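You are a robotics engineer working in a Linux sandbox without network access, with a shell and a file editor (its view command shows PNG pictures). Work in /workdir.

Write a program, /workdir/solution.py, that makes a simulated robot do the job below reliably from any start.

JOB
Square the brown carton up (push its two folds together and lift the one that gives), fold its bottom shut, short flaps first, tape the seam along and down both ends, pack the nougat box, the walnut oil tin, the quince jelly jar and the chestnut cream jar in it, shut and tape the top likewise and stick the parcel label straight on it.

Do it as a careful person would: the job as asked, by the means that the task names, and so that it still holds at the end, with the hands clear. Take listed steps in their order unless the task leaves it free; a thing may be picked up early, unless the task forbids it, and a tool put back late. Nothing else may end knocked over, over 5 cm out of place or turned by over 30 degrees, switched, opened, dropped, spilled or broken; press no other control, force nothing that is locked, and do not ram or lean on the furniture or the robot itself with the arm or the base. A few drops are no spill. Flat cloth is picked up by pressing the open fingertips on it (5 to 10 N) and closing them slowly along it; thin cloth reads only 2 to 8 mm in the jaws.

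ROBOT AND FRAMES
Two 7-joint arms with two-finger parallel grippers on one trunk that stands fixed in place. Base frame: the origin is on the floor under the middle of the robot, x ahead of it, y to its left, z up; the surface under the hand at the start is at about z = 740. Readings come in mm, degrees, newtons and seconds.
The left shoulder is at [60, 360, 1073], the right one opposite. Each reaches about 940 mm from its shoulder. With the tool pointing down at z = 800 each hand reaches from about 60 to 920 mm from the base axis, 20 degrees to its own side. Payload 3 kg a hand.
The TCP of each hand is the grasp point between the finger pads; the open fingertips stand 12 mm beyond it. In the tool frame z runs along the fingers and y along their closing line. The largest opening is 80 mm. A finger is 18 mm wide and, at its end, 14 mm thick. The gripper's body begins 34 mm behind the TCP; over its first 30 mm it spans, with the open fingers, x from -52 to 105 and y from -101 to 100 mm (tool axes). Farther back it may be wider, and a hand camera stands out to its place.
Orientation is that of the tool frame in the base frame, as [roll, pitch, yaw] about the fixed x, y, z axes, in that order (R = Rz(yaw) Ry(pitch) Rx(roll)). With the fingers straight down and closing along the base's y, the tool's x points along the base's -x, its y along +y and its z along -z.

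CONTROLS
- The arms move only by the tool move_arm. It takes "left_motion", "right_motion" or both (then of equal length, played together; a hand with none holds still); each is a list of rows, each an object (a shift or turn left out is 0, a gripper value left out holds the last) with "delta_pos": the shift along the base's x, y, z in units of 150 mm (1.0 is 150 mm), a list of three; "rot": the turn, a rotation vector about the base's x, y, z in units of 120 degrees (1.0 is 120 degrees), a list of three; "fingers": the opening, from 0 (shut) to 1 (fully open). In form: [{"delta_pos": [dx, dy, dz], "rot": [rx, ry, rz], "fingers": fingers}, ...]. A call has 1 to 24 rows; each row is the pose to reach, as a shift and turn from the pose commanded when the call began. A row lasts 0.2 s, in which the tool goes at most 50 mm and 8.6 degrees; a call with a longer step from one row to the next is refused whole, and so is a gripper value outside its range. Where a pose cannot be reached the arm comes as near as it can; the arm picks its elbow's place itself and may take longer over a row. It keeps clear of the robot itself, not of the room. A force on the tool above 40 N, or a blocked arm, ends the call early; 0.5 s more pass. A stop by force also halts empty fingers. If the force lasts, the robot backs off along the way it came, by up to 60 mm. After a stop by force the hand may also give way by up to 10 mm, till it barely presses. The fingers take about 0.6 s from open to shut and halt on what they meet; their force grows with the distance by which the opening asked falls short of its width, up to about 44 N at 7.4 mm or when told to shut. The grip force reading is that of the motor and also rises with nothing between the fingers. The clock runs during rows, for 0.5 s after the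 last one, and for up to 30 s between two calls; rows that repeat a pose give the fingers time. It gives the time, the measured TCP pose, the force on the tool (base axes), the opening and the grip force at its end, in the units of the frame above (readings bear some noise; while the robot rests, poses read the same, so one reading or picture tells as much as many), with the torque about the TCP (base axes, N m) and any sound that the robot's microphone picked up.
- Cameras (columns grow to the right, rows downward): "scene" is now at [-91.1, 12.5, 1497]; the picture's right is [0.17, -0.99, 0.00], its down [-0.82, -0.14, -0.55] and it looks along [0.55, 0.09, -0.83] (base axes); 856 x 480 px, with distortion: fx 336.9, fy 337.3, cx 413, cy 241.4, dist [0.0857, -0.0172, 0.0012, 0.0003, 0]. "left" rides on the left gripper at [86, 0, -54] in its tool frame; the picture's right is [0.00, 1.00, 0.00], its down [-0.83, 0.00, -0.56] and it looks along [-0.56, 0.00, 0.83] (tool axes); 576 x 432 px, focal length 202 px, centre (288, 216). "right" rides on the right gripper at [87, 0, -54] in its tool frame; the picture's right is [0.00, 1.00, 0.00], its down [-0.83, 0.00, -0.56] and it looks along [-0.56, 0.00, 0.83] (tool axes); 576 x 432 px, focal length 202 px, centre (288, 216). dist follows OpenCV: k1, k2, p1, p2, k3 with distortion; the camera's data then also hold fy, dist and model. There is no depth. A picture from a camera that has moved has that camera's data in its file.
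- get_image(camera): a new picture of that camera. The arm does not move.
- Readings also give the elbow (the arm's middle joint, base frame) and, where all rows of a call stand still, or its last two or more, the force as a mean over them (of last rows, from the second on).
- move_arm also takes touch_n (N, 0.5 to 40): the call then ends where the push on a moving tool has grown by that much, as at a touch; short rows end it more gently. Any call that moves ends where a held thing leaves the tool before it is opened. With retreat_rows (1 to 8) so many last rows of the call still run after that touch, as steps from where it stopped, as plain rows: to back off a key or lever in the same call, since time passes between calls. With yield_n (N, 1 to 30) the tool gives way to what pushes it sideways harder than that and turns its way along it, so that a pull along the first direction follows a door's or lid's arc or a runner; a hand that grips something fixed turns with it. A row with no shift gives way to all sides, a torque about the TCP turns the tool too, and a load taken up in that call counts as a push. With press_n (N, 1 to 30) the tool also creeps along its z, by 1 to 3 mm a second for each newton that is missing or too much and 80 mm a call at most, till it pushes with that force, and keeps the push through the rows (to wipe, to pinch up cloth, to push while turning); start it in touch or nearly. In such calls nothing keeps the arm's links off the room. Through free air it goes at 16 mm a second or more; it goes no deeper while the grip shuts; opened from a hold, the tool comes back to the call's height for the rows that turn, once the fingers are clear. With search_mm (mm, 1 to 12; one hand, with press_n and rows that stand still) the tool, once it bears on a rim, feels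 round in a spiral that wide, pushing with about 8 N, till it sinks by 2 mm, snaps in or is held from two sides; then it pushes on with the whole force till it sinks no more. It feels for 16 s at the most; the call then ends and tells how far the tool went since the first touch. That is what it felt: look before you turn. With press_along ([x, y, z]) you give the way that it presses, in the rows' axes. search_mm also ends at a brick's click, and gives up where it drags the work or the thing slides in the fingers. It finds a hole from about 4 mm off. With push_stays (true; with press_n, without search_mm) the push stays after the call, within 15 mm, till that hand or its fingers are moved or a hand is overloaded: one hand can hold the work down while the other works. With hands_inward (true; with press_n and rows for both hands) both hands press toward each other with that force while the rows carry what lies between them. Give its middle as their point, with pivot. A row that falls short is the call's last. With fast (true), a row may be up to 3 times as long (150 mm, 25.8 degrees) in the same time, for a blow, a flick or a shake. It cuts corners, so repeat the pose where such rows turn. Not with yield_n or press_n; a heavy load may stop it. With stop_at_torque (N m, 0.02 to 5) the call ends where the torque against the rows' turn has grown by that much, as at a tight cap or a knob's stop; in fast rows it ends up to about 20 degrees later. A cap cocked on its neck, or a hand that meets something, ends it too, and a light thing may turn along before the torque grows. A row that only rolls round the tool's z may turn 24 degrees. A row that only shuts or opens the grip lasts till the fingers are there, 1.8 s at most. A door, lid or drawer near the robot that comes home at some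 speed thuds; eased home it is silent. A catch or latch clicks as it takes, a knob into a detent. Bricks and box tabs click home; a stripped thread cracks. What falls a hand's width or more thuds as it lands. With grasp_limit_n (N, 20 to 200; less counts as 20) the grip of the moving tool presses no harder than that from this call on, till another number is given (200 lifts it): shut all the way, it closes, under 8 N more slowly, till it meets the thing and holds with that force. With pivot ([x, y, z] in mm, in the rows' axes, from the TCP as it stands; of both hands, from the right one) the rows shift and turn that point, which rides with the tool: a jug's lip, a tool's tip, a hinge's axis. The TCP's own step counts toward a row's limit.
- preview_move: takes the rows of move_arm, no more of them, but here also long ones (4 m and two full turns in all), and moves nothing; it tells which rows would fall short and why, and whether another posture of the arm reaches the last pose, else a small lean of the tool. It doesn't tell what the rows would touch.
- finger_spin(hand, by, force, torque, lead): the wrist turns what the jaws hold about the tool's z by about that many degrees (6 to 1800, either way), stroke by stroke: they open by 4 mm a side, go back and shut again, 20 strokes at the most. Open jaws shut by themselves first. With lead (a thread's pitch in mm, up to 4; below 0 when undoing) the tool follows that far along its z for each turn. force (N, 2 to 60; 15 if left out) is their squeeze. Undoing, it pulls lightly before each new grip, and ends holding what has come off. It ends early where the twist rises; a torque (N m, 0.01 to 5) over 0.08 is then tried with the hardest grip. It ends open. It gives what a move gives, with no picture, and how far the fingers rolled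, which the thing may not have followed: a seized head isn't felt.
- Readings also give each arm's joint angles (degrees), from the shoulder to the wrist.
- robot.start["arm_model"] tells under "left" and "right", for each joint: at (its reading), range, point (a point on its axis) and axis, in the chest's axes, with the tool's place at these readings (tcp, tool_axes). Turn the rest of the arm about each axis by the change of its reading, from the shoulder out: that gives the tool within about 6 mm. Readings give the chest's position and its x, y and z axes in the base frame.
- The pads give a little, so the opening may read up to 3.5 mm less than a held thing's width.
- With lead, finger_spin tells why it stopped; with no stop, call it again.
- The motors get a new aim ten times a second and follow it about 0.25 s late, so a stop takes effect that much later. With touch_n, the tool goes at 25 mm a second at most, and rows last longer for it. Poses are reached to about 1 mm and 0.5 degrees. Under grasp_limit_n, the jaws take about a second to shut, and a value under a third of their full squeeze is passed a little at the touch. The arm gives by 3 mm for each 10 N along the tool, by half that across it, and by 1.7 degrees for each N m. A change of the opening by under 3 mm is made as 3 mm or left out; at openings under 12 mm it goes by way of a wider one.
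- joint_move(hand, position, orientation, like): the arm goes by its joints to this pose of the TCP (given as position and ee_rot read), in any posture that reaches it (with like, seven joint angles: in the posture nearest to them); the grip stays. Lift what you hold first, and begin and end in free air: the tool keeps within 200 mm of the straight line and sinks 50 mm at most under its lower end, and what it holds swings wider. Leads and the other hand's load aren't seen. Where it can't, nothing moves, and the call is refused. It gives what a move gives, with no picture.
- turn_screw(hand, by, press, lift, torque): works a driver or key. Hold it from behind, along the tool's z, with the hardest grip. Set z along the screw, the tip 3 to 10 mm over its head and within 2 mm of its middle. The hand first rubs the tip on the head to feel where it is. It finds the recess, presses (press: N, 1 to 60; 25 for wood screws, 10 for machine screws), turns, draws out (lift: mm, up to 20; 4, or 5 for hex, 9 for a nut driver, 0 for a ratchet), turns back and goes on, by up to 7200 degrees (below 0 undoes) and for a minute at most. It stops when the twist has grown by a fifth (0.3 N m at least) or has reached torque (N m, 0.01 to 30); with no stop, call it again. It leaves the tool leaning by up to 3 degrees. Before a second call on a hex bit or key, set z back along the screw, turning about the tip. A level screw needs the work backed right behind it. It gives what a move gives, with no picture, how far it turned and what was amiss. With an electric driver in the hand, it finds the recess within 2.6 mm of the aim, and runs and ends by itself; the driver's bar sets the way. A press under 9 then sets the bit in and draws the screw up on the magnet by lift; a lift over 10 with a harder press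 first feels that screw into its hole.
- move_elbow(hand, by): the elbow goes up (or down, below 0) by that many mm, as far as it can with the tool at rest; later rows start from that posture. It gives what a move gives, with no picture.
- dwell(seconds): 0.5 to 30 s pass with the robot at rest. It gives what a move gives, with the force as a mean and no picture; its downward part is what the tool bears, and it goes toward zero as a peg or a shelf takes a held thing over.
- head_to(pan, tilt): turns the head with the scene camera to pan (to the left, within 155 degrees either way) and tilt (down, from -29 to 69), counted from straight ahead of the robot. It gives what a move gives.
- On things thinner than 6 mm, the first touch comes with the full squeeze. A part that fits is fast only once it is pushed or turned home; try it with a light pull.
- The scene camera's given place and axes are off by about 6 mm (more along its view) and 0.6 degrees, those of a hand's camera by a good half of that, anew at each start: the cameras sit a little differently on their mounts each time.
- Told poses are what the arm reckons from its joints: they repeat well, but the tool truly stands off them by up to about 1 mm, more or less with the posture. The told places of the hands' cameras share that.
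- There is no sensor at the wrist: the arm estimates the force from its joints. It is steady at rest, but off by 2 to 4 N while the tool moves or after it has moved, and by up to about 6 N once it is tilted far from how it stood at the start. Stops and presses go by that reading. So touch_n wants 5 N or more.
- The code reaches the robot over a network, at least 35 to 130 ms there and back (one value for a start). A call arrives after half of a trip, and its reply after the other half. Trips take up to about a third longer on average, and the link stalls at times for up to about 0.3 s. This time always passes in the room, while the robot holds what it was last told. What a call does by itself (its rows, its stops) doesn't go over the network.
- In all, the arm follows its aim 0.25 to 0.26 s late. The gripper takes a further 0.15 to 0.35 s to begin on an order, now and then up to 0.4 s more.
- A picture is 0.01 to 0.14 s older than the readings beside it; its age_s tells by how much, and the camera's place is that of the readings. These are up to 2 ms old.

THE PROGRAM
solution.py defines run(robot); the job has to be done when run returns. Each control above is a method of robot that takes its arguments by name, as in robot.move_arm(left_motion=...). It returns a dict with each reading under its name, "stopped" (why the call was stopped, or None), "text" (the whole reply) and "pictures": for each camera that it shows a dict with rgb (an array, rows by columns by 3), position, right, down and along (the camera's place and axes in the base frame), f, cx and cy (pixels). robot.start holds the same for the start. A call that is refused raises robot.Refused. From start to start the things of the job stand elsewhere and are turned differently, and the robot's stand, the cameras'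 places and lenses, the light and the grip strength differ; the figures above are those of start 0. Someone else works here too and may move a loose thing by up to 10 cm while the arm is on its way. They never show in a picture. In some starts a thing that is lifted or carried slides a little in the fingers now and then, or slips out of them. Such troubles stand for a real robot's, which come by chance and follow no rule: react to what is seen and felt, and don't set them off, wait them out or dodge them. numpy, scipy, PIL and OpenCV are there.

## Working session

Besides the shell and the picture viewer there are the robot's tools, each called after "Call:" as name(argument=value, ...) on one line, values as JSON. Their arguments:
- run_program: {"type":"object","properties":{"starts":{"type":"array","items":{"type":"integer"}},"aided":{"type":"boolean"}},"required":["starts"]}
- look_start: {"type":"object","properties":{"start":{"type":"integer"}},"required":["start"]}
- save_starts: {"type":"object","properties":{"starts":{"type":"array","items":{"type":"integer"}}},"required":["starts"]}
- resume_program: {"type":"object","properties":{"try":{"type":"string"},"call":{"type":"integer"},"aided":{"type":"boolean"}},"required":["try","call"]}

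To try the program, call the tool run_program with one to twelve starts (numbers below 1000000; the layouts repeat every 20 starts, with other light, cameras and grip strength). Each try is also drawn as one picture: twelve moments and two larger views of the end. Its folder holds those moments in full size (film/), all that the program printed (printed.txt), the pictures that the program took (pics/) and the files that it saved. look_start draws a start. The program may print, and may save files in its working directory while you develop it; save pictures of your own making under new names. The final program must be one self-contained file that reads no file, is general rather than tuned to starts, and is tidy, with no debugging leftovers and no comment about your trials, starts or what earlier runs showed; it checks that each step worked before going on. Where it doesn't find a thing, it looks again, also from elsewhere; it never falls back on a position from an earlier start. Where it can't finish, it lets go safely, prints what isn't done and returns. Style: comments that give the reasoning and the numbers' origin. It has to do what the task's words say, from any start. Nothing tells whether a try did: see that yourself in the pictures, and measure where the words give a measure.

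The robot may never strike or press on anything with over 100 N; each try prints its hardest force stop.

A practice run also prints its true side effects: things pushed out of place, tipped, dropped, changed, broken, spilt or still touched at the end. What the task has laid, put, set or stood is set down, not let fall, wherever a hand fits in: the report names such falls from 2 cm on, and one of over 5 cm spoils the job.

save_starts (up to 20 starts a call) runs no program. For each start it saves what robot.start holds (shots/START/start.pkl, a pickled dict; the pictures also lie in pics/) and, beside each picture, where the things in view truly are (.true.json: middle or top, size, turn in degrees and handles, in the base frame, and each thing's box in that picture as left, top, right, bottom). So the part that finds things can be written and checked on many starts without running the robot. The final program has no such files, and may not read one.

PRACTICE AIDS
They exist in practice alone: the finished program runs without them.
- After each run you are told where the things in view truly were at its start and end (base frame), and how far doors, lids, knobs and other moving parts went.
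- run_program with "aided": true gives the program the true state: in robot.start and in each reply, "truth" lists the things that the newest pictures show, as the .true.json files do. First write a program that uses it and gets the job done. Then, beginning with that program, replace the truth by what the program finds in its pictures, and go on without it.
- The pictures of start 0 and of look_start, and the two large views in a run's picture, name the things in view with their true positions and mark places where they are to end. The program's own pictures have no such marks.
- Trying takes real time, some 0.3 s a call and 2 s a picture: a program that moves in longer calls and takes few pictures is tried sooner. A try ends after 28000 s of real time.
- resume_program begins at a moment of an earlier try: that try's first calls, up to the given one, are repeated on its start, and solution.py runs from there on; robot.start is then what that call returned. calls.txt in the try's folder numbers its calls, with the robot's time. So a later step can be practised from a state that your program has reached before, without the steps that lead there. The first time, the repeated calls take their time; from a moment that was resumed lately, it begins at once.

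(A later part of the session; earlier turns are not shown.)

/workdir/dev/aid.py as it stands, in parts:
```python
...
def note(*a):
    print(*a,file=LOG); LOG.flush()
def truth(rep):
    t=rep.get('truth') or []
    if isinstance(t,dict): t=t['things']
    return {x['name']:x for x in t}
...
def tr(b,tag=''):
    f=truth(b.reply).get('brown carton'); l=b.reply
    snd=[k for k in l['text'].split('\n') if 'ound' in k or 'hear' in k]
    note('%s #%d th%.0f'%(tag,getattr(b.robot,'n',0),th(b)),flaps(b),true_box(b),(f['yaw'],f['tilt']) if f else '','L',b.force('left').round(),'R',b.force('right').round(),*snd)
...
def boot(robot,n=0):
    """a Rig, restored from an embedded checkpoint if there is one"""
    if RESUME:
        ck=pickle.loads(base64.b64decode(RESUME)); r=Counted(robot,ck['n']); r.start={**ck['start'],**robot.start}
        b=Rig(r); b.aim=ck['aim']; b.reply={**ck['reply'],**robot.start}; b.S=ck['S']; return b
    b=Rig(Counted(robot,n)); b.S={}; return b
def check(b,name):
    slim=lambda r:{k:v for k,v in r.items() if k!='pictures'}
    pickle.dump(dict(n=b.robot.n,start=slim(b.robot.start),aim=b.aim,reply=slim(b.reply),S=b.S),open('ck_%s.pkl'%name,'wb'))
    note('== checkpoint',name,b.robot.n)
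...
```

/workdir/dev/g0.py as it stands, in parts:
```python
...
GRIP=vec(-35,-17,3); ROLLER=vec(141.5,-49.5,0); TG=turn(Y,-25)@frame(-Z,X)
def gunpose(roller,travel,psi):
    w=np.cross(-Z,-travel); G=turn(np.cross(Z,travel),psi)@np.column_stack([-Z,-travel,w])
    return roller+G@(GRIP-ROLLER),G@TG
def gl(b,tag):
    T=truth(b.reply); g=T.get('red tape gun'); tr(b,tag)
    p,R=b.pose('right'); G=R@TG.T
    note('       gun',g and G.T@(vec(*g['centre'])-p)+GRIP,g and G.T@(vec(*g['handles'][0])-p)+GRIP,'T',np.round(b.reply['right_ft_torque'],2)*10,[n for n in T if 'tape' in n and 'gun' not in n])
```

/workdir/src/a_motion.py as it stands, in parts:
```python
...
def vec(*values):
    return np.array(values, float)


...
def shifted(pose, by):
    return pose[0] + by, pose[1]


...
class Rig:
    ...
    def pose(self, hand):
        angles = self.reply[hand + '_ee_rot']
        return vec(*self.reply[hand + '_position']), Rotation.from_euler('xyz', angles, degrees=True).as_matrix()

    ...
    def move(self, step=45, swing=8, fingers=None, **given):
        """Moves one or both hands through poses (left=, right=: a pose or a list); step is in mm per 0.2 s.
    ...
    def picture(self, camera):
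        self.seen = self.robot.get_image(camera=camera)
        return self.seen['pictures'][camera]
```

```bash
cd /workdir; cat src/a_motion.py
```

```text
import cv2
import numpy as np
from scipy.spatial.transform import Rotation

X, Y, Z = np.eye(3)
HANDS = ('left', 'right')
TABLE = 740.0                    # height of the table top
CLEAR = 1130.0                   # a hand travels at this height: over the open carton (995) and the leaflet (1005)


LEAST_EASE = -5


class Trouble(Exception):
    """A step did not go as planned."""


# ---------------------------------------------------------------------------------------------------- geometry
# A pose is a pair (position in mm, rotation matrix) in the base frame.

def vec(*values):
    return np.array(values, float)


def unit(v):
    return np.asarray(v, float) / np.linalg.norm(v)


def turn(axis, degrees):
    return Rotation.from_rotvec(unit(axis) * np.radians(degrees)).as_matrix()


def sind(degrees):
    return np.sin(np.radians(degrees))


def cosd(degrees):
    return np.cos(np.radians(degrees))


def frame(z, x):
    """The rotation with this z axis whose x axis is as near to x as can be."""
    z = unit(z)
    x = unit(x - z * (x @ z))
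    return np.column_stack([x, np.cross(z, x), z])


def leaning(camera, towards=X, degrees=0):
    """Fingers down with the camera on the given side, then the wrist tipped towards a direction."""
    return turn(np.cross(Z, towards), degrees) @ frame(-Z, camera)


def place(point, R, spot=(0, 0, 12)):
    """The pose that puts a spot of the hand (tool axes; by default the fingertips' end) on a point."""
    return point - R @ vec(*spot), R


def shifted(pose, by):
    return pose[0] + by, pose[1]


def at_height(pose, z):
    return vec(*pose[0][:2], z), pose[1]


def between(a, b, share):
    twist = Rotation.from_matrix(b[1] @ a[1].T).as_rotvec()
    return a[0] + share * (b[0] - a[0]), Rotation.from_rotvec(share * twist).as_matrix() @ a[1]


def subdivide(starts, ways, step, swing):
    """Cuts the hands' ways (equally long lists of poses) into rows of at most step mm and swing degrees."""
    rows, last = {hand: [] for hand in ways}, dict(starts)
    for poses in zip(*ways.values()):
        count = 1
        for hand, pose in zip(ways, poses):
            angle = np.degrees(Rotation.from_matrix(pose[1] @ last[hand][1].T).magnitude())
            count = max(count, np.linalg.norm(pose[0] - last[hand][0]) / step, angle / swing)
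        count = int(np.ceil(count))
        for hand, pose in zip(ways, poses):
            rows[hand] += [between(last[hand], pose, k / count) for k in range(1, count + 1)]
            last[hand] = pose
    return rows


# ------------------------------------------------------------------------------------------------------ motion

class Arm:
    """Kinematics of one arm, for many postures at once."""

    # Balls along the links, as (joint whose point starts the link, joint that ends it, radius); 7 is the TCP.
    LINKS = ((0, 2, 70), (3, 4, 62), (4, 6, 55), (6, 7, 45))

    def __init__(self, start, hand):
        model, chest = start['arm_model'][hand], vec(*start['chest position'])
        self.at, self.limits = np.radians(model['at']), np.radians(model['range'])
        self.points, self.tcp = np.array(model['point']) + chest, np.array(model['tcp']) + chest
        self.axes = np.array([unit(axis) for axis in model['axis']])
        self.tool = np.array(model['tool_axes']).T
        self.side = 1 if hand == 'left' else -1

    def forward(self, q):
        """Joint points followed by the TCP, joint axes and tool rotation for each posture."""
        R, t = np.tile(np.eye(3), (len(q), 1, 1)), np.zeros((len(q), 3))
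        points, axes = [], []
        for i in range(7):
            points.append(R @ self.points[i] + t)
            axes.append(R @ self.axes[i])
            R = R @ Rotation.from_rotvec((q[:, i] - self.at[i])[:, None] * self.axes[i]).as_matrix()
            t = points[-1] - R @ self.points[i]
        return np.stack(points + [R @ self.tcp + t], 1), np.stack(axes, 1), R @ self.tool

    def solve(self, q, pose, rounds):
        """Least joint motion to a pose, which is how the arm itself follows rows. Gives the miss in mm too."""
        for _ in range(rounds + 1):
            points, axes, tool = self.forward(q)
            twist = Rotation.from_matrix(pose[1] @ tool.transpose(0, 2, 1)).as_rotvec()
            error = np.c_[(pose[0] - points[:, 7]) / 300, twist]
            J = np.concatenate([np.cross(axes, points[:, 7:] - points[:, :7]) / 300, axes], 2)
            step = (J @ np.linalg.solve(J.transpose(0, 2, 1) @ J + 1e-4 * np.eye(6), error[..., None]))[..., 0]
            step *= np.minimum(1, 0.4 / (np.abs(step).max(1, keepdims=True) + 1e-9))
            q = np.clip(q + step, *self.limits.T)
        return q, 300 * np.linalg.norm(error, axis=1)

    def balls(self, q):
        """Centres and radii of balls that cover the links and the hand's body."""
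        points, _, tool = self.forward(q)
        centres = [points[:, a] + s * (points[:, b] - points[:, a]) * (0.65 if b == 7 else 1)
                   for a, b, _ in self.LINKS for s in (0, 0.25, 0.5, 0.75, 1)]
        centres += [points[:, 7] + tool @ vec(0, y, -65) for y in (-70, -35, 35, 70)]
        return np.stack(centres, 1), np.r_[np.repeat([r for _, _, r in self.LINKS], 5), [34] * 4]

    def ease(self, q, other):
        """How comfortable postures are, in degrees from the nearest joint limit; 3 mm of room count as one."""
        margin = np.degrees(np.minimum(q - self.limits[:, 0], self.limits[:, 1] - q))
        margin[:, 3] += 8                                   # the elbow moves little near its limits
        centres, radii = self.balls(q)
        base = self.points[0]
        column = np.linalg.norm(centres[:, 8:] - np.minimum(base, base + Z * (centres[:, 8:, 2:] - base[2])), axis=2)
        room = [(column - radii[8:] - 75).min(1),           # own base
                (centres[:, :9, 2] - radii[:9]).min(1) - 930,      # elbow and forearm over the carton
                (centres[:, 9:15, 2] - radii[9:15]).min(1) - 815]  # wrist over the goods
        if other is not None:
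            gaps = np.linalg.norm(centres[:, :, None] - other[0], axis=3) - radii[:, None] - other[1]
            room.append(gaps[:, :19].min((1, 2)) + 15)
        return np.minimum(margin.min(1), np.min(room, 0) / 3)

    def follow(self, q, rows, others):
        """The least ease of each start posture along the rows, and the postures on the way."""
        worst, trail = np.full(len(q), np.inf), []
        for pose, other in zip(rows, others):
            before = q
            q, miss = self.solve(q, pose, 2)
            jump = np.degrees(np.abs(q - before).max(1)) * bool(trail)      # large near a singular posture
            worst = np.minimum.reduce([worst, self.ease(q, other), 40 - 20 * miss, 55 - jump])
            trail.append(q)
        return worst, np.stack(trail, 1)

    def postures(self, pose, now):
        """Many different postures that reach a pose."""
        seeds = np.random.default_rng(0).uniform(*self.limits.T, (300, 7))
        seeds[:, :3] *= (0.6, 0.7, 0.7)                     # the arm stays turned to the front, elbow on top
        q, miss = self.solve(np.vstack([now, seeds]), pose, 30)
        q = q[miss < 0.5]
        return q[np.unique(np.round(q / 0.2), axis=0, return_index=True)[1]]


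class Rig:
    """Both arms, moved by absolute poses."""

    def __init__(self, robot):
        self.robot, self.reply = robot, robot.start
        self.arms = {hand: Arm(robot.start, hand) for hand in HANDS}
        self.aim = {hand: self.pose(hand) for hand in HANDS}          # rows count from the commanded pose

    def pose(self, hand):
        angles = self.reply[hand + '_ee_rot']
        return vec(*self.reply[hand + '_position']), Rotation.from_euler('xyz', angles, degrees=True).as_matrix()

    def force(self, hand):
        return vec(*self.reply[hand + '_ft_force'])

    def width(self, hand):
        return self.reply[hand + '_gripper_width']

    def joints(self, hand):
        return np.radians([self.reply[hand + '_joint angles']])

    def move(self, step=45, swing=8, fingers=None, **given):
        """Moves one or both hands through poses (left=, right=: a pose or a list); step is in mm per 0.2 s.

        Further arguments go to move_arm. Gives True if touch_n ended the move; any other stop is Trouble.
        """
        ways = {hand: given.pop(hand) for hand in HANDS if hand in given}
        ways = {hand: way if isinstance(way, list) else [way] for hand, way in ways.items()}
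        rows = subdivide(self.aim, ways, step, swing)
        for first in range(0, len(rows[next(iter(rows))]), 24):
            motion = {}
            for hand, poses in rows.items():
                p0, R0 = self.aim[hand]
                opening = {} if fingers is None else {'fingers': fingers / 80}
                motion[hand + '_motion'] = [
                    {'delta_pos': list((p - p0) / 150),
                     'rot': list(Rotation.from_matrix(R @ R0.T).as_rotvec(degrees=True) / 120), **opening}
                    for p, R in poses[first:first + 24]]
            self.reply = self.robot.move_arm(**motion, **given)
            stop = self.reply['stopped'] or next((line for line in self.reply['text'].split('\n')
                                                  if 'out of reach' in line), None)
            for hand, poses in rows.items():
                self.aim[hand] = self.pose(hand) if stop else poses[first:first + 24][-1]
            if stop and 'touch_n' in given and 'changed' in stop:
                return True
            if stop:
                raise Trouble(stop)
        return False

    def grip(self, hand, opening, **options):
        self.reply = self.robot.move_arm(**{hand + '_motion': [{'fingers': opening / 80}]}, **options)
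        return self.width(hand)

    def rise(self, *hands):
        """Straight up to the travelling height."""
        ways = {hand: at_height(self.aim[hand], CLEAR) for hand in hands if self.aim[hand][0][2] < CLEAR - 1}
        if ways:
            self.move(**ways)

    def plan(self, hand, way, other):
        """The best posture at a way's first pose for following all of it: (ease, posture, postures on the way)."""
        arm, now = self.arms[hand], self.joints(hand)
        q = arm.postures(way[0], now)
        if not len(q):
            return -np.inf, None, None
        ease, trail = arm.follow(q, way, other)
        awkward = np.abs(q[:, 2]) + np.abs(q[:, 4]) / 2      # the elbow or wrist is turned out to the side
        best = np.argmax(np.minimum(ease, 20) - 4 * awkward - np.abs(q - now).sum(1) / 2)
        return ease[best], q[best], trail[best]

    def prepare(self, fingers=None, **ways):
        """Brings the hands over the start of their ways, in postures from which the whole ways can be followed."""
        self.rise(*ways)
        starts = {hand: at_height(way[0], max(CLEAR, way[0][0][2])) for hand, way in ways.items()}
        rows = subdivide(starts, {hand: [starts[hand]] + way for hand, way in ways.items()}, 60, 12)
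        chosen, trails = {}, {}
        for hand in sorted(ways, reverse=True):             # the right arm is the more cramped: it chooses first
            partner = HANDS[hand == 'left']
            if partner in ways and partner not in trails:
                other = [None] * len(rows[hand])
            else:
                centres, radii = self.arms[partner].balls(trails.get(partner, self.joints(partner)))
                other = [(centres[min(k, len(centres) - 1)], radii) for k in range(len(rows[hand]))]
            ease, chosen[hand], trails[hand] = self.plan(hand, rows[hand], other)
            note('plan', hand, round(ease), None if chosen[hand] is None else np.degrees(chosen[hand]).round())
            if ease < LEAST_EASE:
                raise Trouble(f'the {hand} arm has no posture for this step')
        for hand in ways:
            self.swing_to(hand, starts[hand], chosen[hand])
        if fingers is not None:
            self.move(fingers=fingers, **starts)

    def swing_to(self, hand, pose, q):
        """By the joints to a posture."""
        angles = Rotation.from_matrix(pose[1]).as_euler('xyz', degrees=True)
        self.reply = self.robot.joint_move(hand=hand, position=list(pose[0]), orientation=list(angles),
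                                           like=list(np.degrees(q)))
        note('swing', hand, np.round(self.reply[hand + '_joint angles']), self.reply['stopped'])
        self.aim[hand] = pose
        if self.reply['stopped']:
            self.aim[hand] = self.pose(hand)
            raise Trouble(self.reply['stopped'])

    def picture(self, camera):
        self.seen = self.robot.get_image(camera=camera)
        return self.seen['pictures'][camera]
```

```bash
cd /workdir; cat dev/aid.py dev/g0.py dev/mk dev/rs; cat dev/f7.py; cat dev/f8.py
```

```text
# ---- development aids
import pickle, time, traceback, warnings, base64
warnings.filterwarnings('ignore')
np.set_printoptions(precision=1,suppress=True,linewidth=160)
LOG=open('log.txt','w')
def note(*a):
    print(*a,file=LOG); LOG.flush()
def truth(rep):
    t=rep.get('truth') or []
    if isinstance(t,dict): t=t['things']
    return {x['name']:x for x in t}
def th(b):
    T=truth(b.reply)
    for n in('left','right'):
        if 'brown carton %s wall'%n in T: return T['brown carton %s wall'%n]['now']
    return 180-T['brown carton back wall']['now'] if 'brown carton back wall' in T else -1
def flaps(b):
    T=truth(b.reply); return ' / '.join(' '.join('%s%.0f'%(s[0],T['brown carton %s %s flap'%(s,end)]['now']) for s in('left','right','front','back') if 'brown carton %s %s flap'%(s,end) in T) for end in('bottom','top'))
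def true_box(b):
    T=truth(b.reply); g=lambda n:T.get('brown carton '+n)
    l,r,k,f=g('left wall'),g('right wall'),g('back wall'),T.get('brown carton')
    if f and k: return (vec(*f['centre'])+k['centre'])/2
    if l and r: return (vec(*l['centre'])+r['centre'])/2
def tr(b,tag=''):
    f=truth(b.reply).get('brown carton'); l=b.reply
    snd=[k for k in l['text'].split('\n') if 'ound' in k or 'hear' in k]
    note('%s #%d th%.0f'%(tag,getattr(b.robot,'n',0),th(b)),flaps(b),true_box(b),(f['yaw'],f['tilt']) if f else '','L',b.force('left').round(),'R',b.force('right').round(),*snd)
class Counted:
    def __init__(s,r,n=0): s.r=r; s.n=n; s.start=r.start; s.Refused=r.Refused
    def __getattr__(s,k):
        def f(**kw):
            out=getattr(s.r,k)(**kw); s.n+=1; return out
        return f
def look(cam,target,up=-X):
    Rt=frame(target-cam,up)@frame(vec(-.5626,0,.8268),X).T
    return cam-Rt@vec(86,0,-54),Rt
RESUME=None
def boot(robot,n=0):
    """a Rig, restored from an embedded checkpoint if there is one"""
    if RESUME:
        ck=pickle.loads(base64.b64decode(RESUME)); r=Counted(robot,ck['n']); r.start={**ck['start'],**robot.start}
        b=Rig(r); b.aim=ck['aim']; b.reply={**ck['reply'],**robot.start}; b.S=ck['S']; return b
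    b=Rig(Counted(robot,n)); b.S={}; return b
def check(b,name):
    slim=lambda r:{k:v for k,v in r.items() if k!='pictures'}
    pickle.dump(dict(n=b.robot.n,start=slim(b.robot.start),aim=b.aim,reply=slim(b.reply),S=b.S),open('ck_%s.pkl'%name,'wb'))
    note('== checkpoint',name,b.robot.n)
def explain(b,hand,way,other=None,top=3):
    arm=b.arms[hand]; rows=subdivide({hand:way[0]},{hand:way},60,12)[hand]
    q=arm.postures(way[0],b.joints(hand))
    if not len(q): note('plan: unreachable start'); return
    e,trail=arm.follow(q,rows,[other]*len(rows))
    for i in np.argsort(-e)[:top]:
        miss=np.linalg.norm(arm.forward(trail[i])[0][:,7]-np.array([r[0] for r in rows]),axis=1)
        es=np.minimum(arm.ease(trail[i],other),40-20*miss); k=np.argmin(es)
        note('plan?',hand,round(e[i]),'first',np.degrees(trail[i][0]).round(),'worst row %d/%d'%(k,len(rows)),round(es[k]),np.degrees(trail[i][k]).round(),rows[k][0],rows[k][1][:,2])
KNOWN={}
def walls(b):
    """true centre, direction left->right wall, direction front->back wall"""
    KNOWN.update(truth(b.reply)); g=lambda n:vec(*KNOWN['brown carton'+n]['centre'])
    return (g(' left wall')+g(' right wall'))/2,unit(g(' right wall')-g(' left wall')),unit(g(' back wall')-g(''))
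def tip(R,opening=0,towards=-Z):
    """the fingertips' spot that sticks out most in a direction"""
    d=R.T@towards; return vec(9*np.sign(d[0])*(abs(d[0])>.05),(14+opening/2)*np.sign(d[1])*(abs(d[1])>.05),12)
def edge(H,n,a,k): return H+n*(-76*sind(a)+3.5*cosd(a))+Z*(76*cosd(a)+3.5*sind(a)-k)
GRIP=vec(-35,-17,3); ROLLER=vec(141.5,-49.5,0); TG=turn(Y,-25)@frame(-Z,X)
def gunpose(roller,travel,psi):
    w=np.cross(-Z,-travel); G=turn(np.cross(Z,travel),psi)@np.column_stack([-Z,-travel,w])
    return roller+G@(GRIP-ROLLER),G@TG
def gl(b,tag):
    T=truth(b.reply); g=T.get('red tape gun'); tr(b,tag)
    p,R=b.pose('right'); G=R@TG.T
    note('       gun',g and G.T@(vec(*g['centre'])-p)+GRIP,g and G.T@(vec(*g['handles'][0])-p)+GRIP,'T',np.round(b.reply['right_ft_torque'],2)*10,[n for n in T if 'tape' in n and 'gun' not in n])
#!/bin/bash
cd /workdir; cat "$@" > solution.py; python3 -m py_compile solution.py
#!/usr/bin/env python3
# rs TRYNUM NAME files... : builds solution.py resuming from a checkpoint
import sys,glob,pickle,base64,os
os.chdir('/workdir')
d=glob.glob('runs/%03d_*'%int(sys.argv[1]))[0]
raw=open(f'{d}/ck_{sys.argv[2]}.pkl','rb').read()
s=''.join(open(f).read() for f in sys.argv[3:])+'\nRESUME=%r\n'%base64.b64encode(raw)
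open('solution.py','w').write(s); compile(s,'solution.py','exec')
import pickletools
n=None; prev=None
for op,arg,pos in pickletools.genops(raw):
    if prev=='n' and isinstance(arg,int): n=arg; break
    if isinstance(arg,str): prev=arg
print(os.path.basename(d),'call',n)
def run(robot):
    b=boot(robot)
    c,u=b.S['c'],b.S['u']; v=np.cross(Z,u)
    P=lambda s,z,psi:gunpose(c+Z*(54.5+z)-u*s-v*12,-u,psi)
    b.move(left=shifted(b.aim['left'],-Z*4),step=2); tr(b,'hold')
    b.move(right=P(-135,-55,0)); b.picture('right')
    b.move(right=P(-118,-55,0),step=2,touch_n=5); gl(b,'touch')
    s=-(b.aim['right'][0]-P(0,-55,0)[0])@u; note('s',s)
    b.move(right=P(s+2,-55,0)); gl(b,'press')
    for z in (-35,-15,0):
        b.move(right=P(s+2,z,0),step=4); gl(b,'z%d'%z); note('      ',b.reply['text'].split('\n')[0][:150])
    b.picture('right')
    r=-(s+2)-113.5
    b.move(right=[P(-113.5-r*cosd(a),r*sind(a),0) for a in (30,60,90)],step=3); gl(b,'corner')
    for x in (-100,-80,-60):
        b.move(right=P(x,10,0),step=4); gl(b,'x%d'%x)
    check(b,'ontop'); b.picture('right'); b.picture('scene'); b.picture('left')
def run(robot):
    b=boot(robot)
    c=vec(515,-247,866); u=turn(Z,-91)@X; v=np.cross(Z,u)
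    g=vec(575,-715,769); G=turn(Z,10)
    pick=(g+G@GRIP,G@TG)
    b.prepare(fingers=60,right=[pick]); b.move(right=shifted(pick,Z*40)); b.move(right=pick,step=10); b.picture('right')
    note(b.grip('right',0)); b.move(right=shifted(pick,Z*30),step=8); gl(b,'lift'); b.move(right=at_height(pick,1000),step=20); gl(b,'risen'); b.rise('right')
    P=lambda s,z,psi:gunpose(c+Z*(54.5+z)-u*s,-u,psi)
    way=[P(-170,80,0),P(-150,-55,0),P(-126,-55,0),P(-126,12,0),P(0,12,30),P(126,12,60),P(126,-55,62),P(126,-55,45),P(150,0,45),P(150,120,30)]
    b.prepare(left=[(vec(450,300,CLEAR),leaning(-X))])
    b.prepare(right=way); gl(b,'over'); b.move(right=way[0])
    RL=leaning(u,-u,30); hold=place(c-u*70+Z*54.5,RL,tip(RL))
    b.prepare(fingers=60,left=[shifted(hold,-u*150+Z*80),hold]); b.move(left=shifted(hold,Z*70)); b.move(left=shifted(hold,Z*3),step=8); tr(b,'hold')
    b.move(left=shifted(hold,-Z*1),step=2); tr(b,'hold')
    b.move(right=way[1],step=20); gl(b,'beside'); b.S.update(c=c,u=u); check(b,'ready')
    p,R=b.pose('right'); G=R@TG.T; g=truth(b.reply)['red tape gun']; w0,w1=[(G.T@(vec(*x)-p)+GRIP)[2] for x in(g['centre'],g['handles'][0])]; off=w0+(w0-w1)*141.5/93; note('off',off)
    P=lambda s,z,psi:gunpose(c+Z*(54.5+z)-u*s+v*off,-u,psi)
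    b.move(left=shifted(b.aim['left'],-Z*4),step=2); tr(b,'hold')
    b.move(right=P(-135,-55,0)); b.picture('right')
    b.move(right=P(-118,-55,0),step=2,touch_n=5); gl(b,'touch')
    s=-(b.aim['right'][0]-P(0,-55,0)[0])@u; note('s',s)
    b.move(right=P(s+2,-55,0)); gl(b,'press')
    for z in (-35,-15,0):
        b.move(right=P(s+2,z,0),step=4); gl(b,'z%d'%z); note('      ',b.reply['text'].split('\n')[0][:150])
    b.picture('right')
    r=-(s+2)-113.5
    b.move(right=[P(-113.5-r*cosd(a),r*sind(a),0) for a in (30,60,90)],step=3); gl(b,'corner')
    for x in (-100,-80,-60):
        b.move(right=P(x,10,0),step=4); gl(b,'x%d'%x)
    check(b,'ontop'); b.picture('right'); b.picture('scene'); b.picture('left')
```

```bash
cd /workdir; cat runs/047_start6/log.txt; ls runs/047_start6/pics runs/047_start6/film; cat dev/m.py; cat runs/047_start6/calls.txt | tail -22 | cut -c1-200
```

```text
plan right -2 [-44.   2.   2. 113.  25.  52. 115.]
swing right [-38.   1.  -4. 113.  25.  52. 114.] None
22.1
lift #140 th90 l86 r86 f45 b44 / l-0 [ 515. -247.  866.] (-91.0, 90) L [ 0.  1. -1.] R [-0.  2. -4.]
       gun [ 0.4 -0.1 -0.1] [-93.  -17.2  -0.4] T [-2.3  2.3 -1.1] []
risen #141 th90 l86 r86 f45 b44 / l-0 f0 [ 515. -247.  866.] (-91.0, 90) L [2. 2. 0.] R [-1.  0. -3.]
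       gun [ 0.3 -0.5 -0.4] [-93.1 -17.5   0.2] T [-1.6  2.4  1.1] []
plan left 24 [  5. -29.   3. 139.   2.  70.   7.]
swing left [  6. -30.   2. 139.   2.  70.   7.] None
plan right 21 [  41.  -60.  -59.  153. -105.   20.   61.]
swing right [  40.  -58.  -58.  153. -105.   18.   63.] None
over #145 th90 l86 r86 f45 b44 /  [ 515. -247.  866.] (-91.0, 90) L [ 2.  1. -3.] R [-2.  1. -3.]
       gun [-0.   0.  -3.2] [-92.9 -16.7   3.7] T [ 0.7 -1.   0.7] []
plan left 13 [ 32.  -1.   3. 117.  32.  51. 106.]
swing left [ 26.  -1.   8. 117.  32.  51. 106.] None
hold #150 th90 l89 r89 f78 b78 / l-0 f0 [ 515. -247.  866.] (-91.0, 90) L [-1.  1.  9.] R [-1.  2. -4.]
hold #151 th90 l89 r89 f83 b82 / l-0 f0 [ 515. -247.  866.] (-91.0, 90) L [ 2.  3. 10.] R [-1.  2. -4.]
beside #152 th90 l89 r89 f83 b83 / l-0 f0 [ 515. -247.  866.] (-91.0, 90) L [3. 2. 9.] R [-1. -0. -4.]
       gun [ 0.2  0.4 -3.4] [-92.8 -17.3   3.9] T [ 0.6 -1.4  1.3] []
== checkpoint ready 152
off -14.510266916311775
hold #153 th90 l90 r90 f87 b87 / l-0 f0 [ 515. -247.  866.] (-91.0, 90) L [ 0.  3. 11.] R [-0.  0. -4.]
touch #156 th90 l90 r90 f88 b88 / l-0 f0 [ 515.5 -247.   866. ] (-91.0, 90) L [-0.  3. 10.] R [-2. -4. -4.]
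       gun [-0.2  0.3 -3.4] [-92.7 -18.    4. ] T [-6.6 -1.  -0.3] []
s -118.00000000000001
press #157 th90 l90 r90 f88 b88 / l-0 f0 [ 515.5 -247.   866. ] (-91.0, 90) L [-0.  3. 10.] R [-1. -5. -3.]
       gun [ 0.   0.8 -2.9] [-92.5 -17.5   3.4] T [-7.1 -1.1  0.1] []
z-35 #158 th90 l90 r90 f88 b88 / l-0 f0 [ 515. -247.  866.] (-91.0, 90) L [ 0.  3. 10.] R [-2. -4. -3.] heard: rip
       gun [-0.2  1.  -2.9] [-92.8 -18.3   3.5] T [-6.3  0.3 -0.4] []
       t: 315.0
z-15 #159 th90 l90 r90 f88 b88 / l-0 f0 [ 515. -247.  866.] (-91.0, 90) L [1. 3. 9.] R [-1. -6. -3.]
       gun [-0.1  1.4 -3.8] [-92.5 -18.4   3.7] T [-4.2 -0.1  2. ] []
       t: 316.6
z0 #160 th90 l90 r90 f88 b88 / l-0 f0 [ 515. -247.  866.] (-91.0, 90) L [ 2.  3. 10.] R [-2. -2. -3.] heard: rip
       gun [-0.4  1.6 -2.9] [-92.8 -18.6   3.4] T [-5.1 -2.2  1. ] []
       t: 318.0
corner #162 th90 l90 r90 f88 b88 / l-0 f0 [ 515. -247.  866.] (-91.0, 90) L [ 2.  3. 10.] R [-2. -2. -1.] heard: rip
       gun [-0.2  1.8 -2.7] [-92.5 -18.5   3.7] T [-4.8 -2.4  0.9] []
x-100 #163 th90 l90 r90 f88 b88 / l-0 f0 [ 515. -247.  866.] (-91.0, 90) L [ 1.  3. 10.] R [-1. -5.  0.]
       gun [-0.9  2.5 -3.2] [-92.6 -19.7   3.1] T [-8.5 -0.2  0.5] []
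x-80 #164 th90 l90 r90 f89 b89 / l-0 f0 [ 515. -247.  866.] (-91.0, 90) L [1. 3. 9.] R [-1. -6.  3.]
       gun [-1.   5.1 -3. ] [-91.1 -25.6   3.2] T [-10.5  -1.6   0.8] []
x-60 #165 th90 l90 r90 f90 b90 / l-0 f1 [ 514.5 -247.   866. ] (-91.0, 90) L [1. 4. 8.] R [-1. -7.  5.]
       gun [-2.   8.7 -3.7] [-88.8 -30.5   2.2] T [-11.8  -4.3   0. ] []
== checkpoint ontop 165
runs/047_start6/film:
00_272s.png
01_272s.png
02_287s.png
03_287s.png
04_303s.png
05_303s.png
06_319s.png
07_319s.png
08_324s.png
09_324s.png
10_324s.png
11_324s.png

runs/047_start6/pics:
184_right.json
184_right.png
203_right.json
203_right.png
209_right.json
209_right.png
215_right.json
215_right.png
216_scene.json
216_scene.png
217_left.json
217_left.png
#!/usr/bin/env python3
"""montage: m.py out cols scale [r] files"""
import sys,cv2,numpy as np,os
out,cols,sc=sys.argv[1],int(sys.argv[2]),float(sys.argv[3]); fs=sys.argv[4:]
r=False
if fs[0]=='r': r=True; fs=fs[1:]
ims=[]
for f in fs:
    im=cv2.imread(f)
    if r and 'scene' not in f: im=im[::-1,::-1].copy()
    if 'scene' in f and os.environ.get('CROP'):
        a=[int(v) for v in os.environ['CROP'].split(',')]; im=im[a[1]:a[3],a[0]:a[2]]
    g=float(os.environ.get('GAM',0.8))
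    im=(255*(im/255.)**g).astype(np.uint8)
    im=cv2.resize(im,None,fx=sc,fy=sc,interpolation=cv2.INTER_CUBIC if sc>1 else cv2.INTER_AREA)
    cv2.putText(im,os.path.basename(f)[:-4],(5,16),0,.5,(0,255,0),1); ims.append(im)
H=max(i.shape[0] for i in ims);W=max(i.shape[1] for i in ims)
rows=(len(ims)+cols-1)//cols
M=np.zeros((H*rows,W*cols,3),np.uint8)
for k,i in enumerate(ims): M[k//cols*H:k//cols*H+i.shape[0],k%cols*W:k%cols*W+i.shape[1]]=i
cv2.imwrite('/workdir/v/'+out+'.jpg',M,[1,92])
147 299.4 s joint_move
148 300.8 s move_arm
149 302.6 s move_arm
150 305.0 s move_arm
151 306.0 s move_arm
152 308.1 s move_arm
153 309.1 s move_arm
154 309.9 s move_arm
155 310.0 s get_image
156 312.4 s move_arm
157 313.4 s move_arm
158 315.0 s move_arm
159 316.6 s move_arm
160 318.0 s move_arm
161 318.1 s get_image
162 319.3 s move_arm
163 320.7 s move_arm
164 322.3 s move_arm
165 324.1 s move_arm
166 324.2 s get_image
167 324.3 s get_image
168 324.4 s get_image
```

View /workdir/start0/pics/000_scene.png

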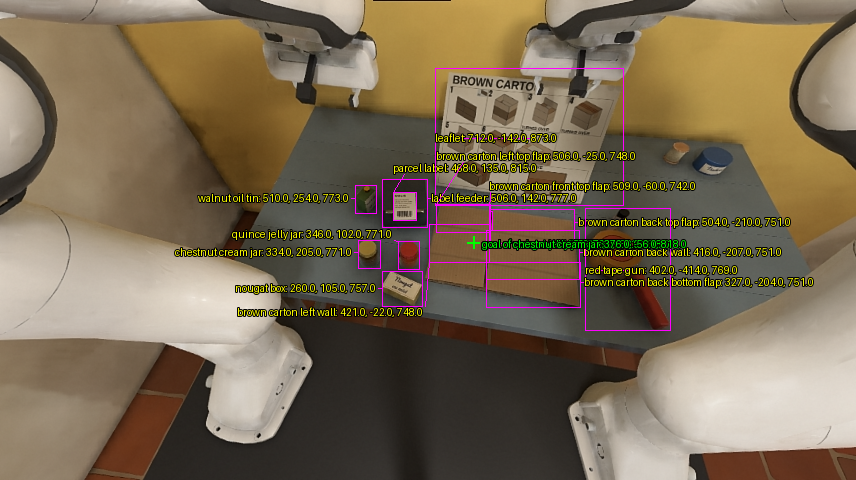

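```bash
cd /workdir; ls v | head -80; ls runs/047_start6; python3 dev/m.py a 2 1.3 runs/047_start6/pics/184_right.png runs/047_start6/pics/217_left.png; python3 -c "
import cv2
for f in ['runs/047_start6/film/11_324s.png','runs/047_start6/film/10_324s.png']: print(cv2.imread(f).shape)"
```

```text
a.jpg
all.jpg
all0.jpg
all1.jpg
b.jpg
c.jpg
calls.txt
ck_ontop.pkl
ck_ready.pkl
film
film.png
log.txt
pics
printed.txt
solution.py
(400, 640, 3)
(400, 640, 3)
```

View /workdir/v/a.jpg

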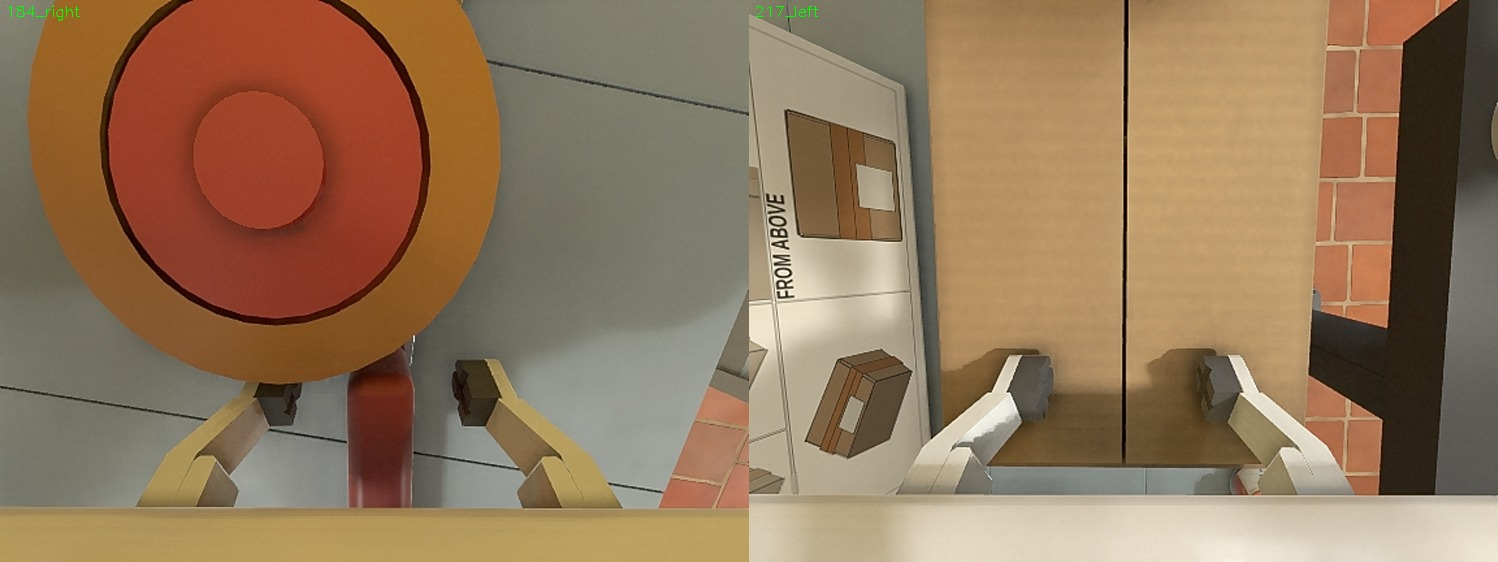

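```bash
cd /workdir
cat > dev/h1.py <<'E'
def run(robot):
    b=boot(robot)
    c,u=b.S['c'],b.S['u']; v=np.cross(Z,u)
    p,R=b.pose('right'); G=R@TG.T; g=truth(b.reply)['red tape gun']; w0,w1=[(G.T@(vec(*x)-p)+GRIP)[2] for x in(g['centre'],g['handles'][0])]; off=w0+(w0-w1)*141.5/93; note('off',off)
    b.S['off']=off
    P=lambda s,z,psi:gunpose(c+Z*(54.5+z)-u*s+v*off,-u,psi)
    b.move(left=shifted(b.aim['left'],-Z*5),step=2); tr(b,'hold')
    b.move(right=P(-135,-55,0))
    b.move(right=P(-119,-55,0),step=2); gl(b,'touch')
    b.move(right=P(-120,-10,0),step=5); gl(b,'up')
    b.move(right=[P(-124,5,0),P(-120,18,0),P(-105,18,0)],step=5); gl(b,'corner')
    b.move(right=P(-100,11,0),step=2); gl(b,'land')
    for x in (-80,-60,-30):
        b.move(right=P(x,11,0),step=5); gl(b,'x%d'%x)
    check(b,'mid'); b.picture('scene'); b.picture('left')
    b.move(left=shifted(b.aim['left'],Z*25-u*10),step=8); gl(b,'left off')
    b.picture('left')
    b.move(left=shifted(b.aim['left'],Z*60-u*150)); b.picture('left')
    check(b,'free')
E
dev/rs 47 ready src/a_motion.py dev/aid.py dev/g0.py dev/h1.py
```

```text
047_start6 call 152
```

Call:
resume_program(try="047_start6", call=152, aided=true)

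```text
start 6: the program ran to its end; ended at 327 s after 15 calls; force stops 0; side effects: pc gun is still touched; picture: runs/048_start6/film.png
truly, at the start (base frame, mm): brown carton middle [485.0, -125.0, 742.0], turned -90.0 degrees; nougat box middle [549.0, 222.0, 757.0], turned -14.0 degrees; brown carton inside top [440.0, -125.0, 818.0], turned -90.0 degrees; walnut oil tin middle [487.0, 105.0, 773.0], turned -118.0 degrees; quince jelly jar middle [373.0, 29.0, 771.0], turned -16.0 degrees; chestnut cream jar middle [436.0, 193.0, 771.0], turned 61.0 degrees; parcel label middle [593.0, 110.0, 815.0], turned -90.0 degrees; brown carton back top flap middle [574.0, -275.0, 751.0], turned to 0.0 degrees (shut 90.0, open 0.0); brown carton back wall middle [485.0, -275.0, 751.0], turned to 178.0 degrees (shut 90.0, open 0.0); label feeder middle [631.0, 110.0, 777.0], turned -90.0 degrees; leaflet middle [834.0, -200.0, 873.0], turned -90.0 degrees; brown carton front top flap middle [574.0, -125.0, 742.0], turned to 0.0 degrees (shut 90.0, open 0.0); brown carton left top flap middle [570.0, -90.0, 748.0], turned to 0.0 degrees (shut 90.0, open 0.0); brown carton back bottom flap middle [396.0, -275.0, 751.0], turned to 0.0 degrees (shut 90.0, open 0.0); brown carton left wall middle [485.0, -90.0, 748.0], turned to 2.0 degrees (shut 90.0, open 0.0); red tape gun middle [514.0, -526.0, 769.0], turned 10.0 degrees
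truly, at the end (base frame, mm): brown carton middle [438.0, -245.0, 866.0], turned -91.0 degrees; nougat box middle [549.0, 222.0, 757.0], turned -14.0 degrees; brown carton inside top [515.0, -247.0, 911.0], turned -91.0 degrees; walnut oil tin middle [487.0, 105.0, 773.0], turned -118.0 degrees; quince jelly jar middle [373.0, 29.0, 771.0], turned -16.0 degrees; chestnut cream jar middle [436.0, 193.0, 771.0], turned 61.0 degrees; parcel label middle [593.0, 110.0, 815.0], turned -90.0 degrees; red tape gun middle [501.0, -326.0, 1074.0], turned 0.0 degrees; brown carton left bottom flap middle [517.0, -173.0, 913.0], turned to 89.6 degrees (shut 90.0, open 0.0); brown carton left wall middle [518.0, -135.0, 866.0], turned to 90.2 degrees (shut 90.0, open 0.0); brown carton right bottom flap middle [513.0, -320.0, 913.0], turned to 89.6 degrees (shut 90.0, open 0.0); brown carton front bottom flap middle [476.0, -246.0, 918.0], turned to 88.8 degrees (shut 90.0, open 0.0); brown carton back bottom flap middle [554.0, -247.0, 919.0], turned to 87.9 degrees (shut 90.0, open 0.0); brown carton left top flap middle [518.0, -135.0, 782.0], turned to -0.0 degrees (shut 90.0, open 0.0); brown carton back wall middle [592.0, -248.0, 866.0], turned to 89.8 degrees (shut 90.0, open 0.0); label feeder middle [631.0, 110.0, 777.0], turned -90.0 degrees
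truly, parts that move: brown carton back top flap turns from 90 (shut) to 0 (open) degrees: 0 at the start, 0 to 1.1 on the way, 1 at the end; brown carton back wall turns from 90 (shut) to 0 (open) degrees: 178 at the start, 89.8 to 178 on the way, 89.8 at the end; brown carton front top flap turns from 90 (shut) to 0 (open) degrees: 0 at the start, 0 to 0.6 on the way, 0.6 at the end; brown carton left top flap turns from 90 (shut) to 0 (open) degrees: 0 at the start, 0 to 0 on the way, -0 at the end; brown carton back bottom flap turns from 90 (shut) to 0 (open) degrees: 0 at the start, 0 to 89.7 on the way, 87.9 at the end; brown carton left wall turns from 90 (shut) to 0 (open) degrees: 2 at the start, 2 to 90.2 on the way, 90.2 at the end; brown carton front bottom flap turns from 90 (shut) to 0 (open) degrees: 44.8 at the start, 44.8 to 89.9 on the way, 88.8 at the end; brown carton right bottom flap turns from 90 (shut) to 0 (open) degrees: 86.4 at the start, 86.4 to 89.7 on the way, 89.6 at the end
```

```bash
cd /workdir; cat runs/048_start6/log.txt; ls runs/048_start6/pics; python3 dev/m.py a 2 1 runs/048_start6/pics/*.png
```

```text
off -14.510266916311775
hold #153 th90 l90 r90 f88 b88 / l-0 f0 [ 515. -247.  866.] (-91.0, 90) L [ 1.  4. 11.] R [-1.  0. -4.]
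touch #155 th90 l90 r90 f89 b89 / l-0 f0 [ 515. -247.  866.] (-91.0, 90) L [ 1.  4. 10.] R [-2. -4. -4.]
       gun [ 0.   0.4 -3.3] [-93.4 -17.2   4.1] T [-6.4 -1.1 -0.6] []
up #156 th90 l90 r90 f89 b89 / l-0 f0 [ 515. -247.  866.] (-91.0, 90) L [ 0.  4. 10.] R [-2. -2. -2.] heard: rip
       gun [ 0.3  0.7 -3.4] [-93.1 -17.1   4.1] T [-5.3  0.8 -0.9] []
corner #157 th90 l90 r90 f89 b89 / l-0 f0 [ 515. -247.  866.] (-91.0, 90) L [ 1.  3. 10.] R [-1.  0. -4.]
       gun [ 0.4  0.6 -3.1] [-92.6 -17.1   4.2] T [ 0.4 -2.9  0.8] []
land #158 th90 l90 r90 f90 b89 / l-0 f0 [ 515. -247.  866.] (-91.0, 90) L [ 1.  3. 10.] R [-1.  0. -1.]
       gun [-0.2  0.6 -3.3] [-93.2 -17.1   3.8] T [ 1.5 -0.5  1.7] []
x-80 #159 th90 l90 r90 f90 b90 / l-0 f0 [ 515. -247.  866.] (-91.0, 90) L [ 1.  3. 10.] R [-2.  0. -4.]
       gun [-0.4  0.  -3.2] [-93.4 -16.7   4.1] T [ 0.2 -1.2  0.9] []
x-60 #160 th90 l90 r90 f90 b90 / l-0 f0 [ 515. -247.  866.] (-91.0, 90) L [1. 3. 9.] R [-2. -0. -2.]
       gun [ 0.7  0.6 -3.7] [-93.3 -17.1   3.6] T [0.1 0.4 2.5] []
x-30 #161 th90 l90 r90 f90 b90 / l-0 f0 [ 515. -247.  866.] (-91.0, 90) L [ 1.  3. 10.] R [-1. -0. -4.] heard: snap
       gun [ 0.5 -0.1 -2.9] [-93.5 -16.7   4.4] T [ 0.8 -1.8  1. ] []
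== checkpoint mid 161
left off #164 th90 l90 r90 f89 b88 / l-0 f1 [ 515.  -246.5  866. ] (-91.0, 90) L [-1. -1. -1.] R [-2. -1.  4.] heard: rip
       gun [ 0.5  0.9 -3.1] [-93.5 -17.2   4.2] T [ 2.3 -0.6  0.9] []
== checkpoint free 167
212_scene.json
212_scene.png
213_left.json
213_left.png
215_left.json
215_left.png
217_left.json
217_left.png
```

View /workdir/v/a.jpg

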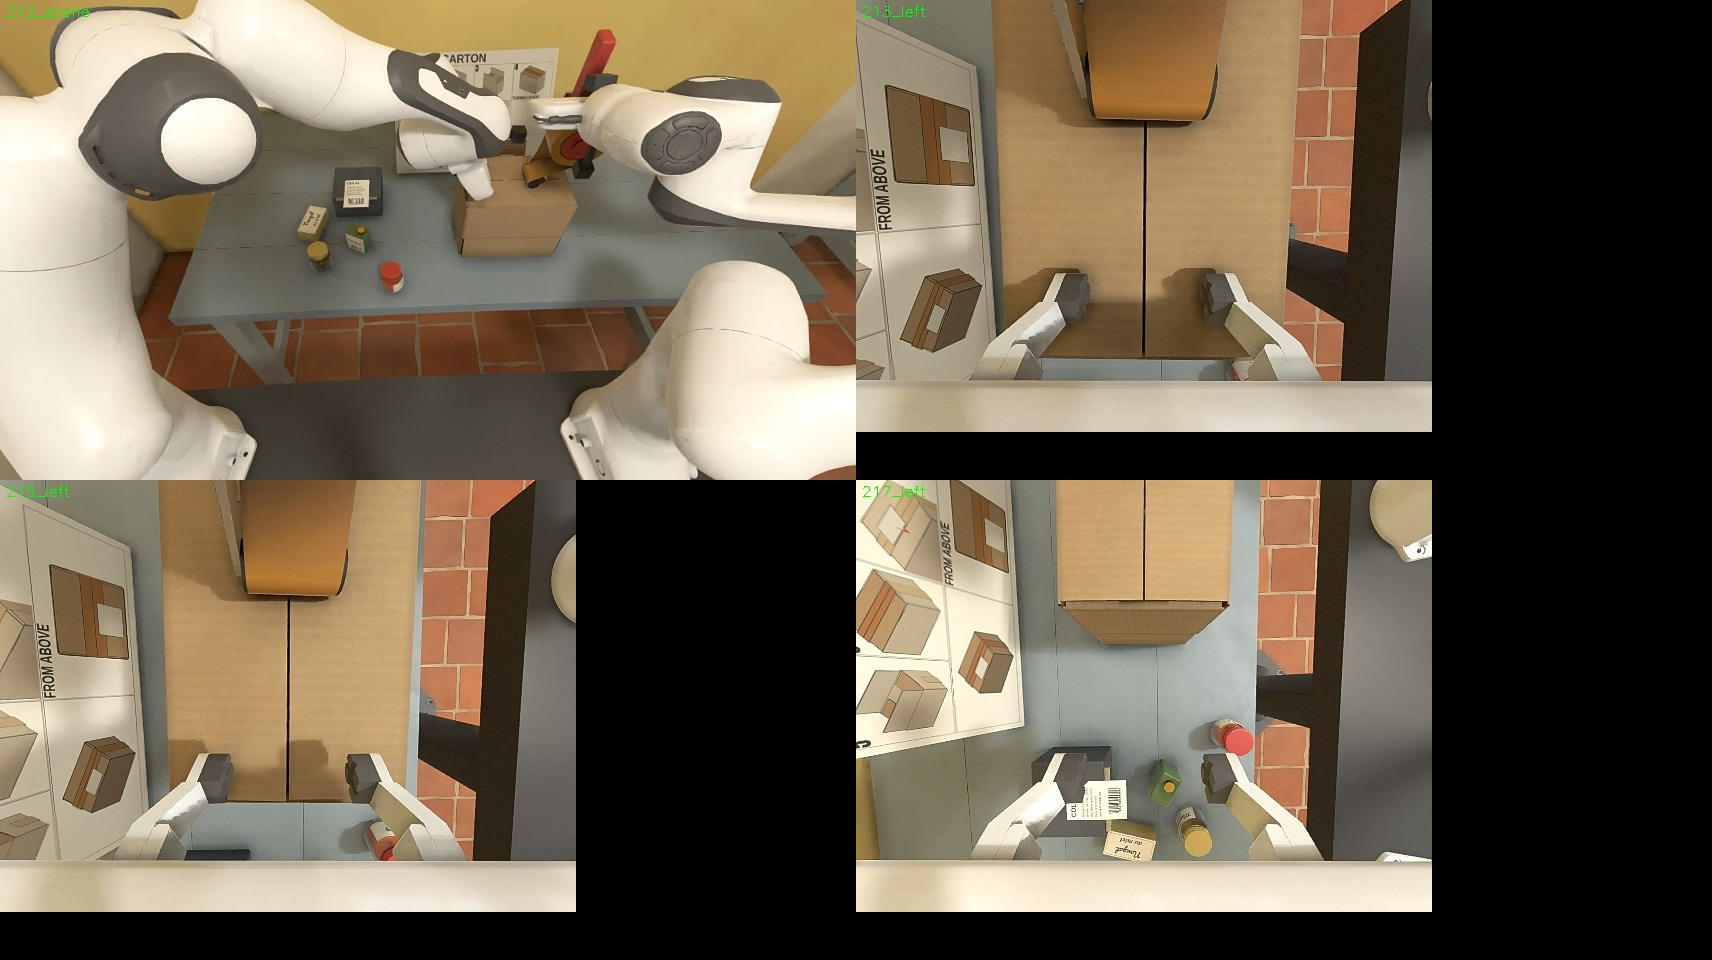

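```bash
cd /workdir; CROP=420,20,680,280 python3 dev/m.py a 1 3 runs/048_start6/pics/212_scene.png; ls runs/048_start6/film
```

```text
00_272s.png
01_272s.png
02_287s.png
03_287s.png
04_303s.png
05_303s.png
06_319s.png
07_319s.png
08_324s.png
09_324s.png
10_327s.png
11_327s.png
```

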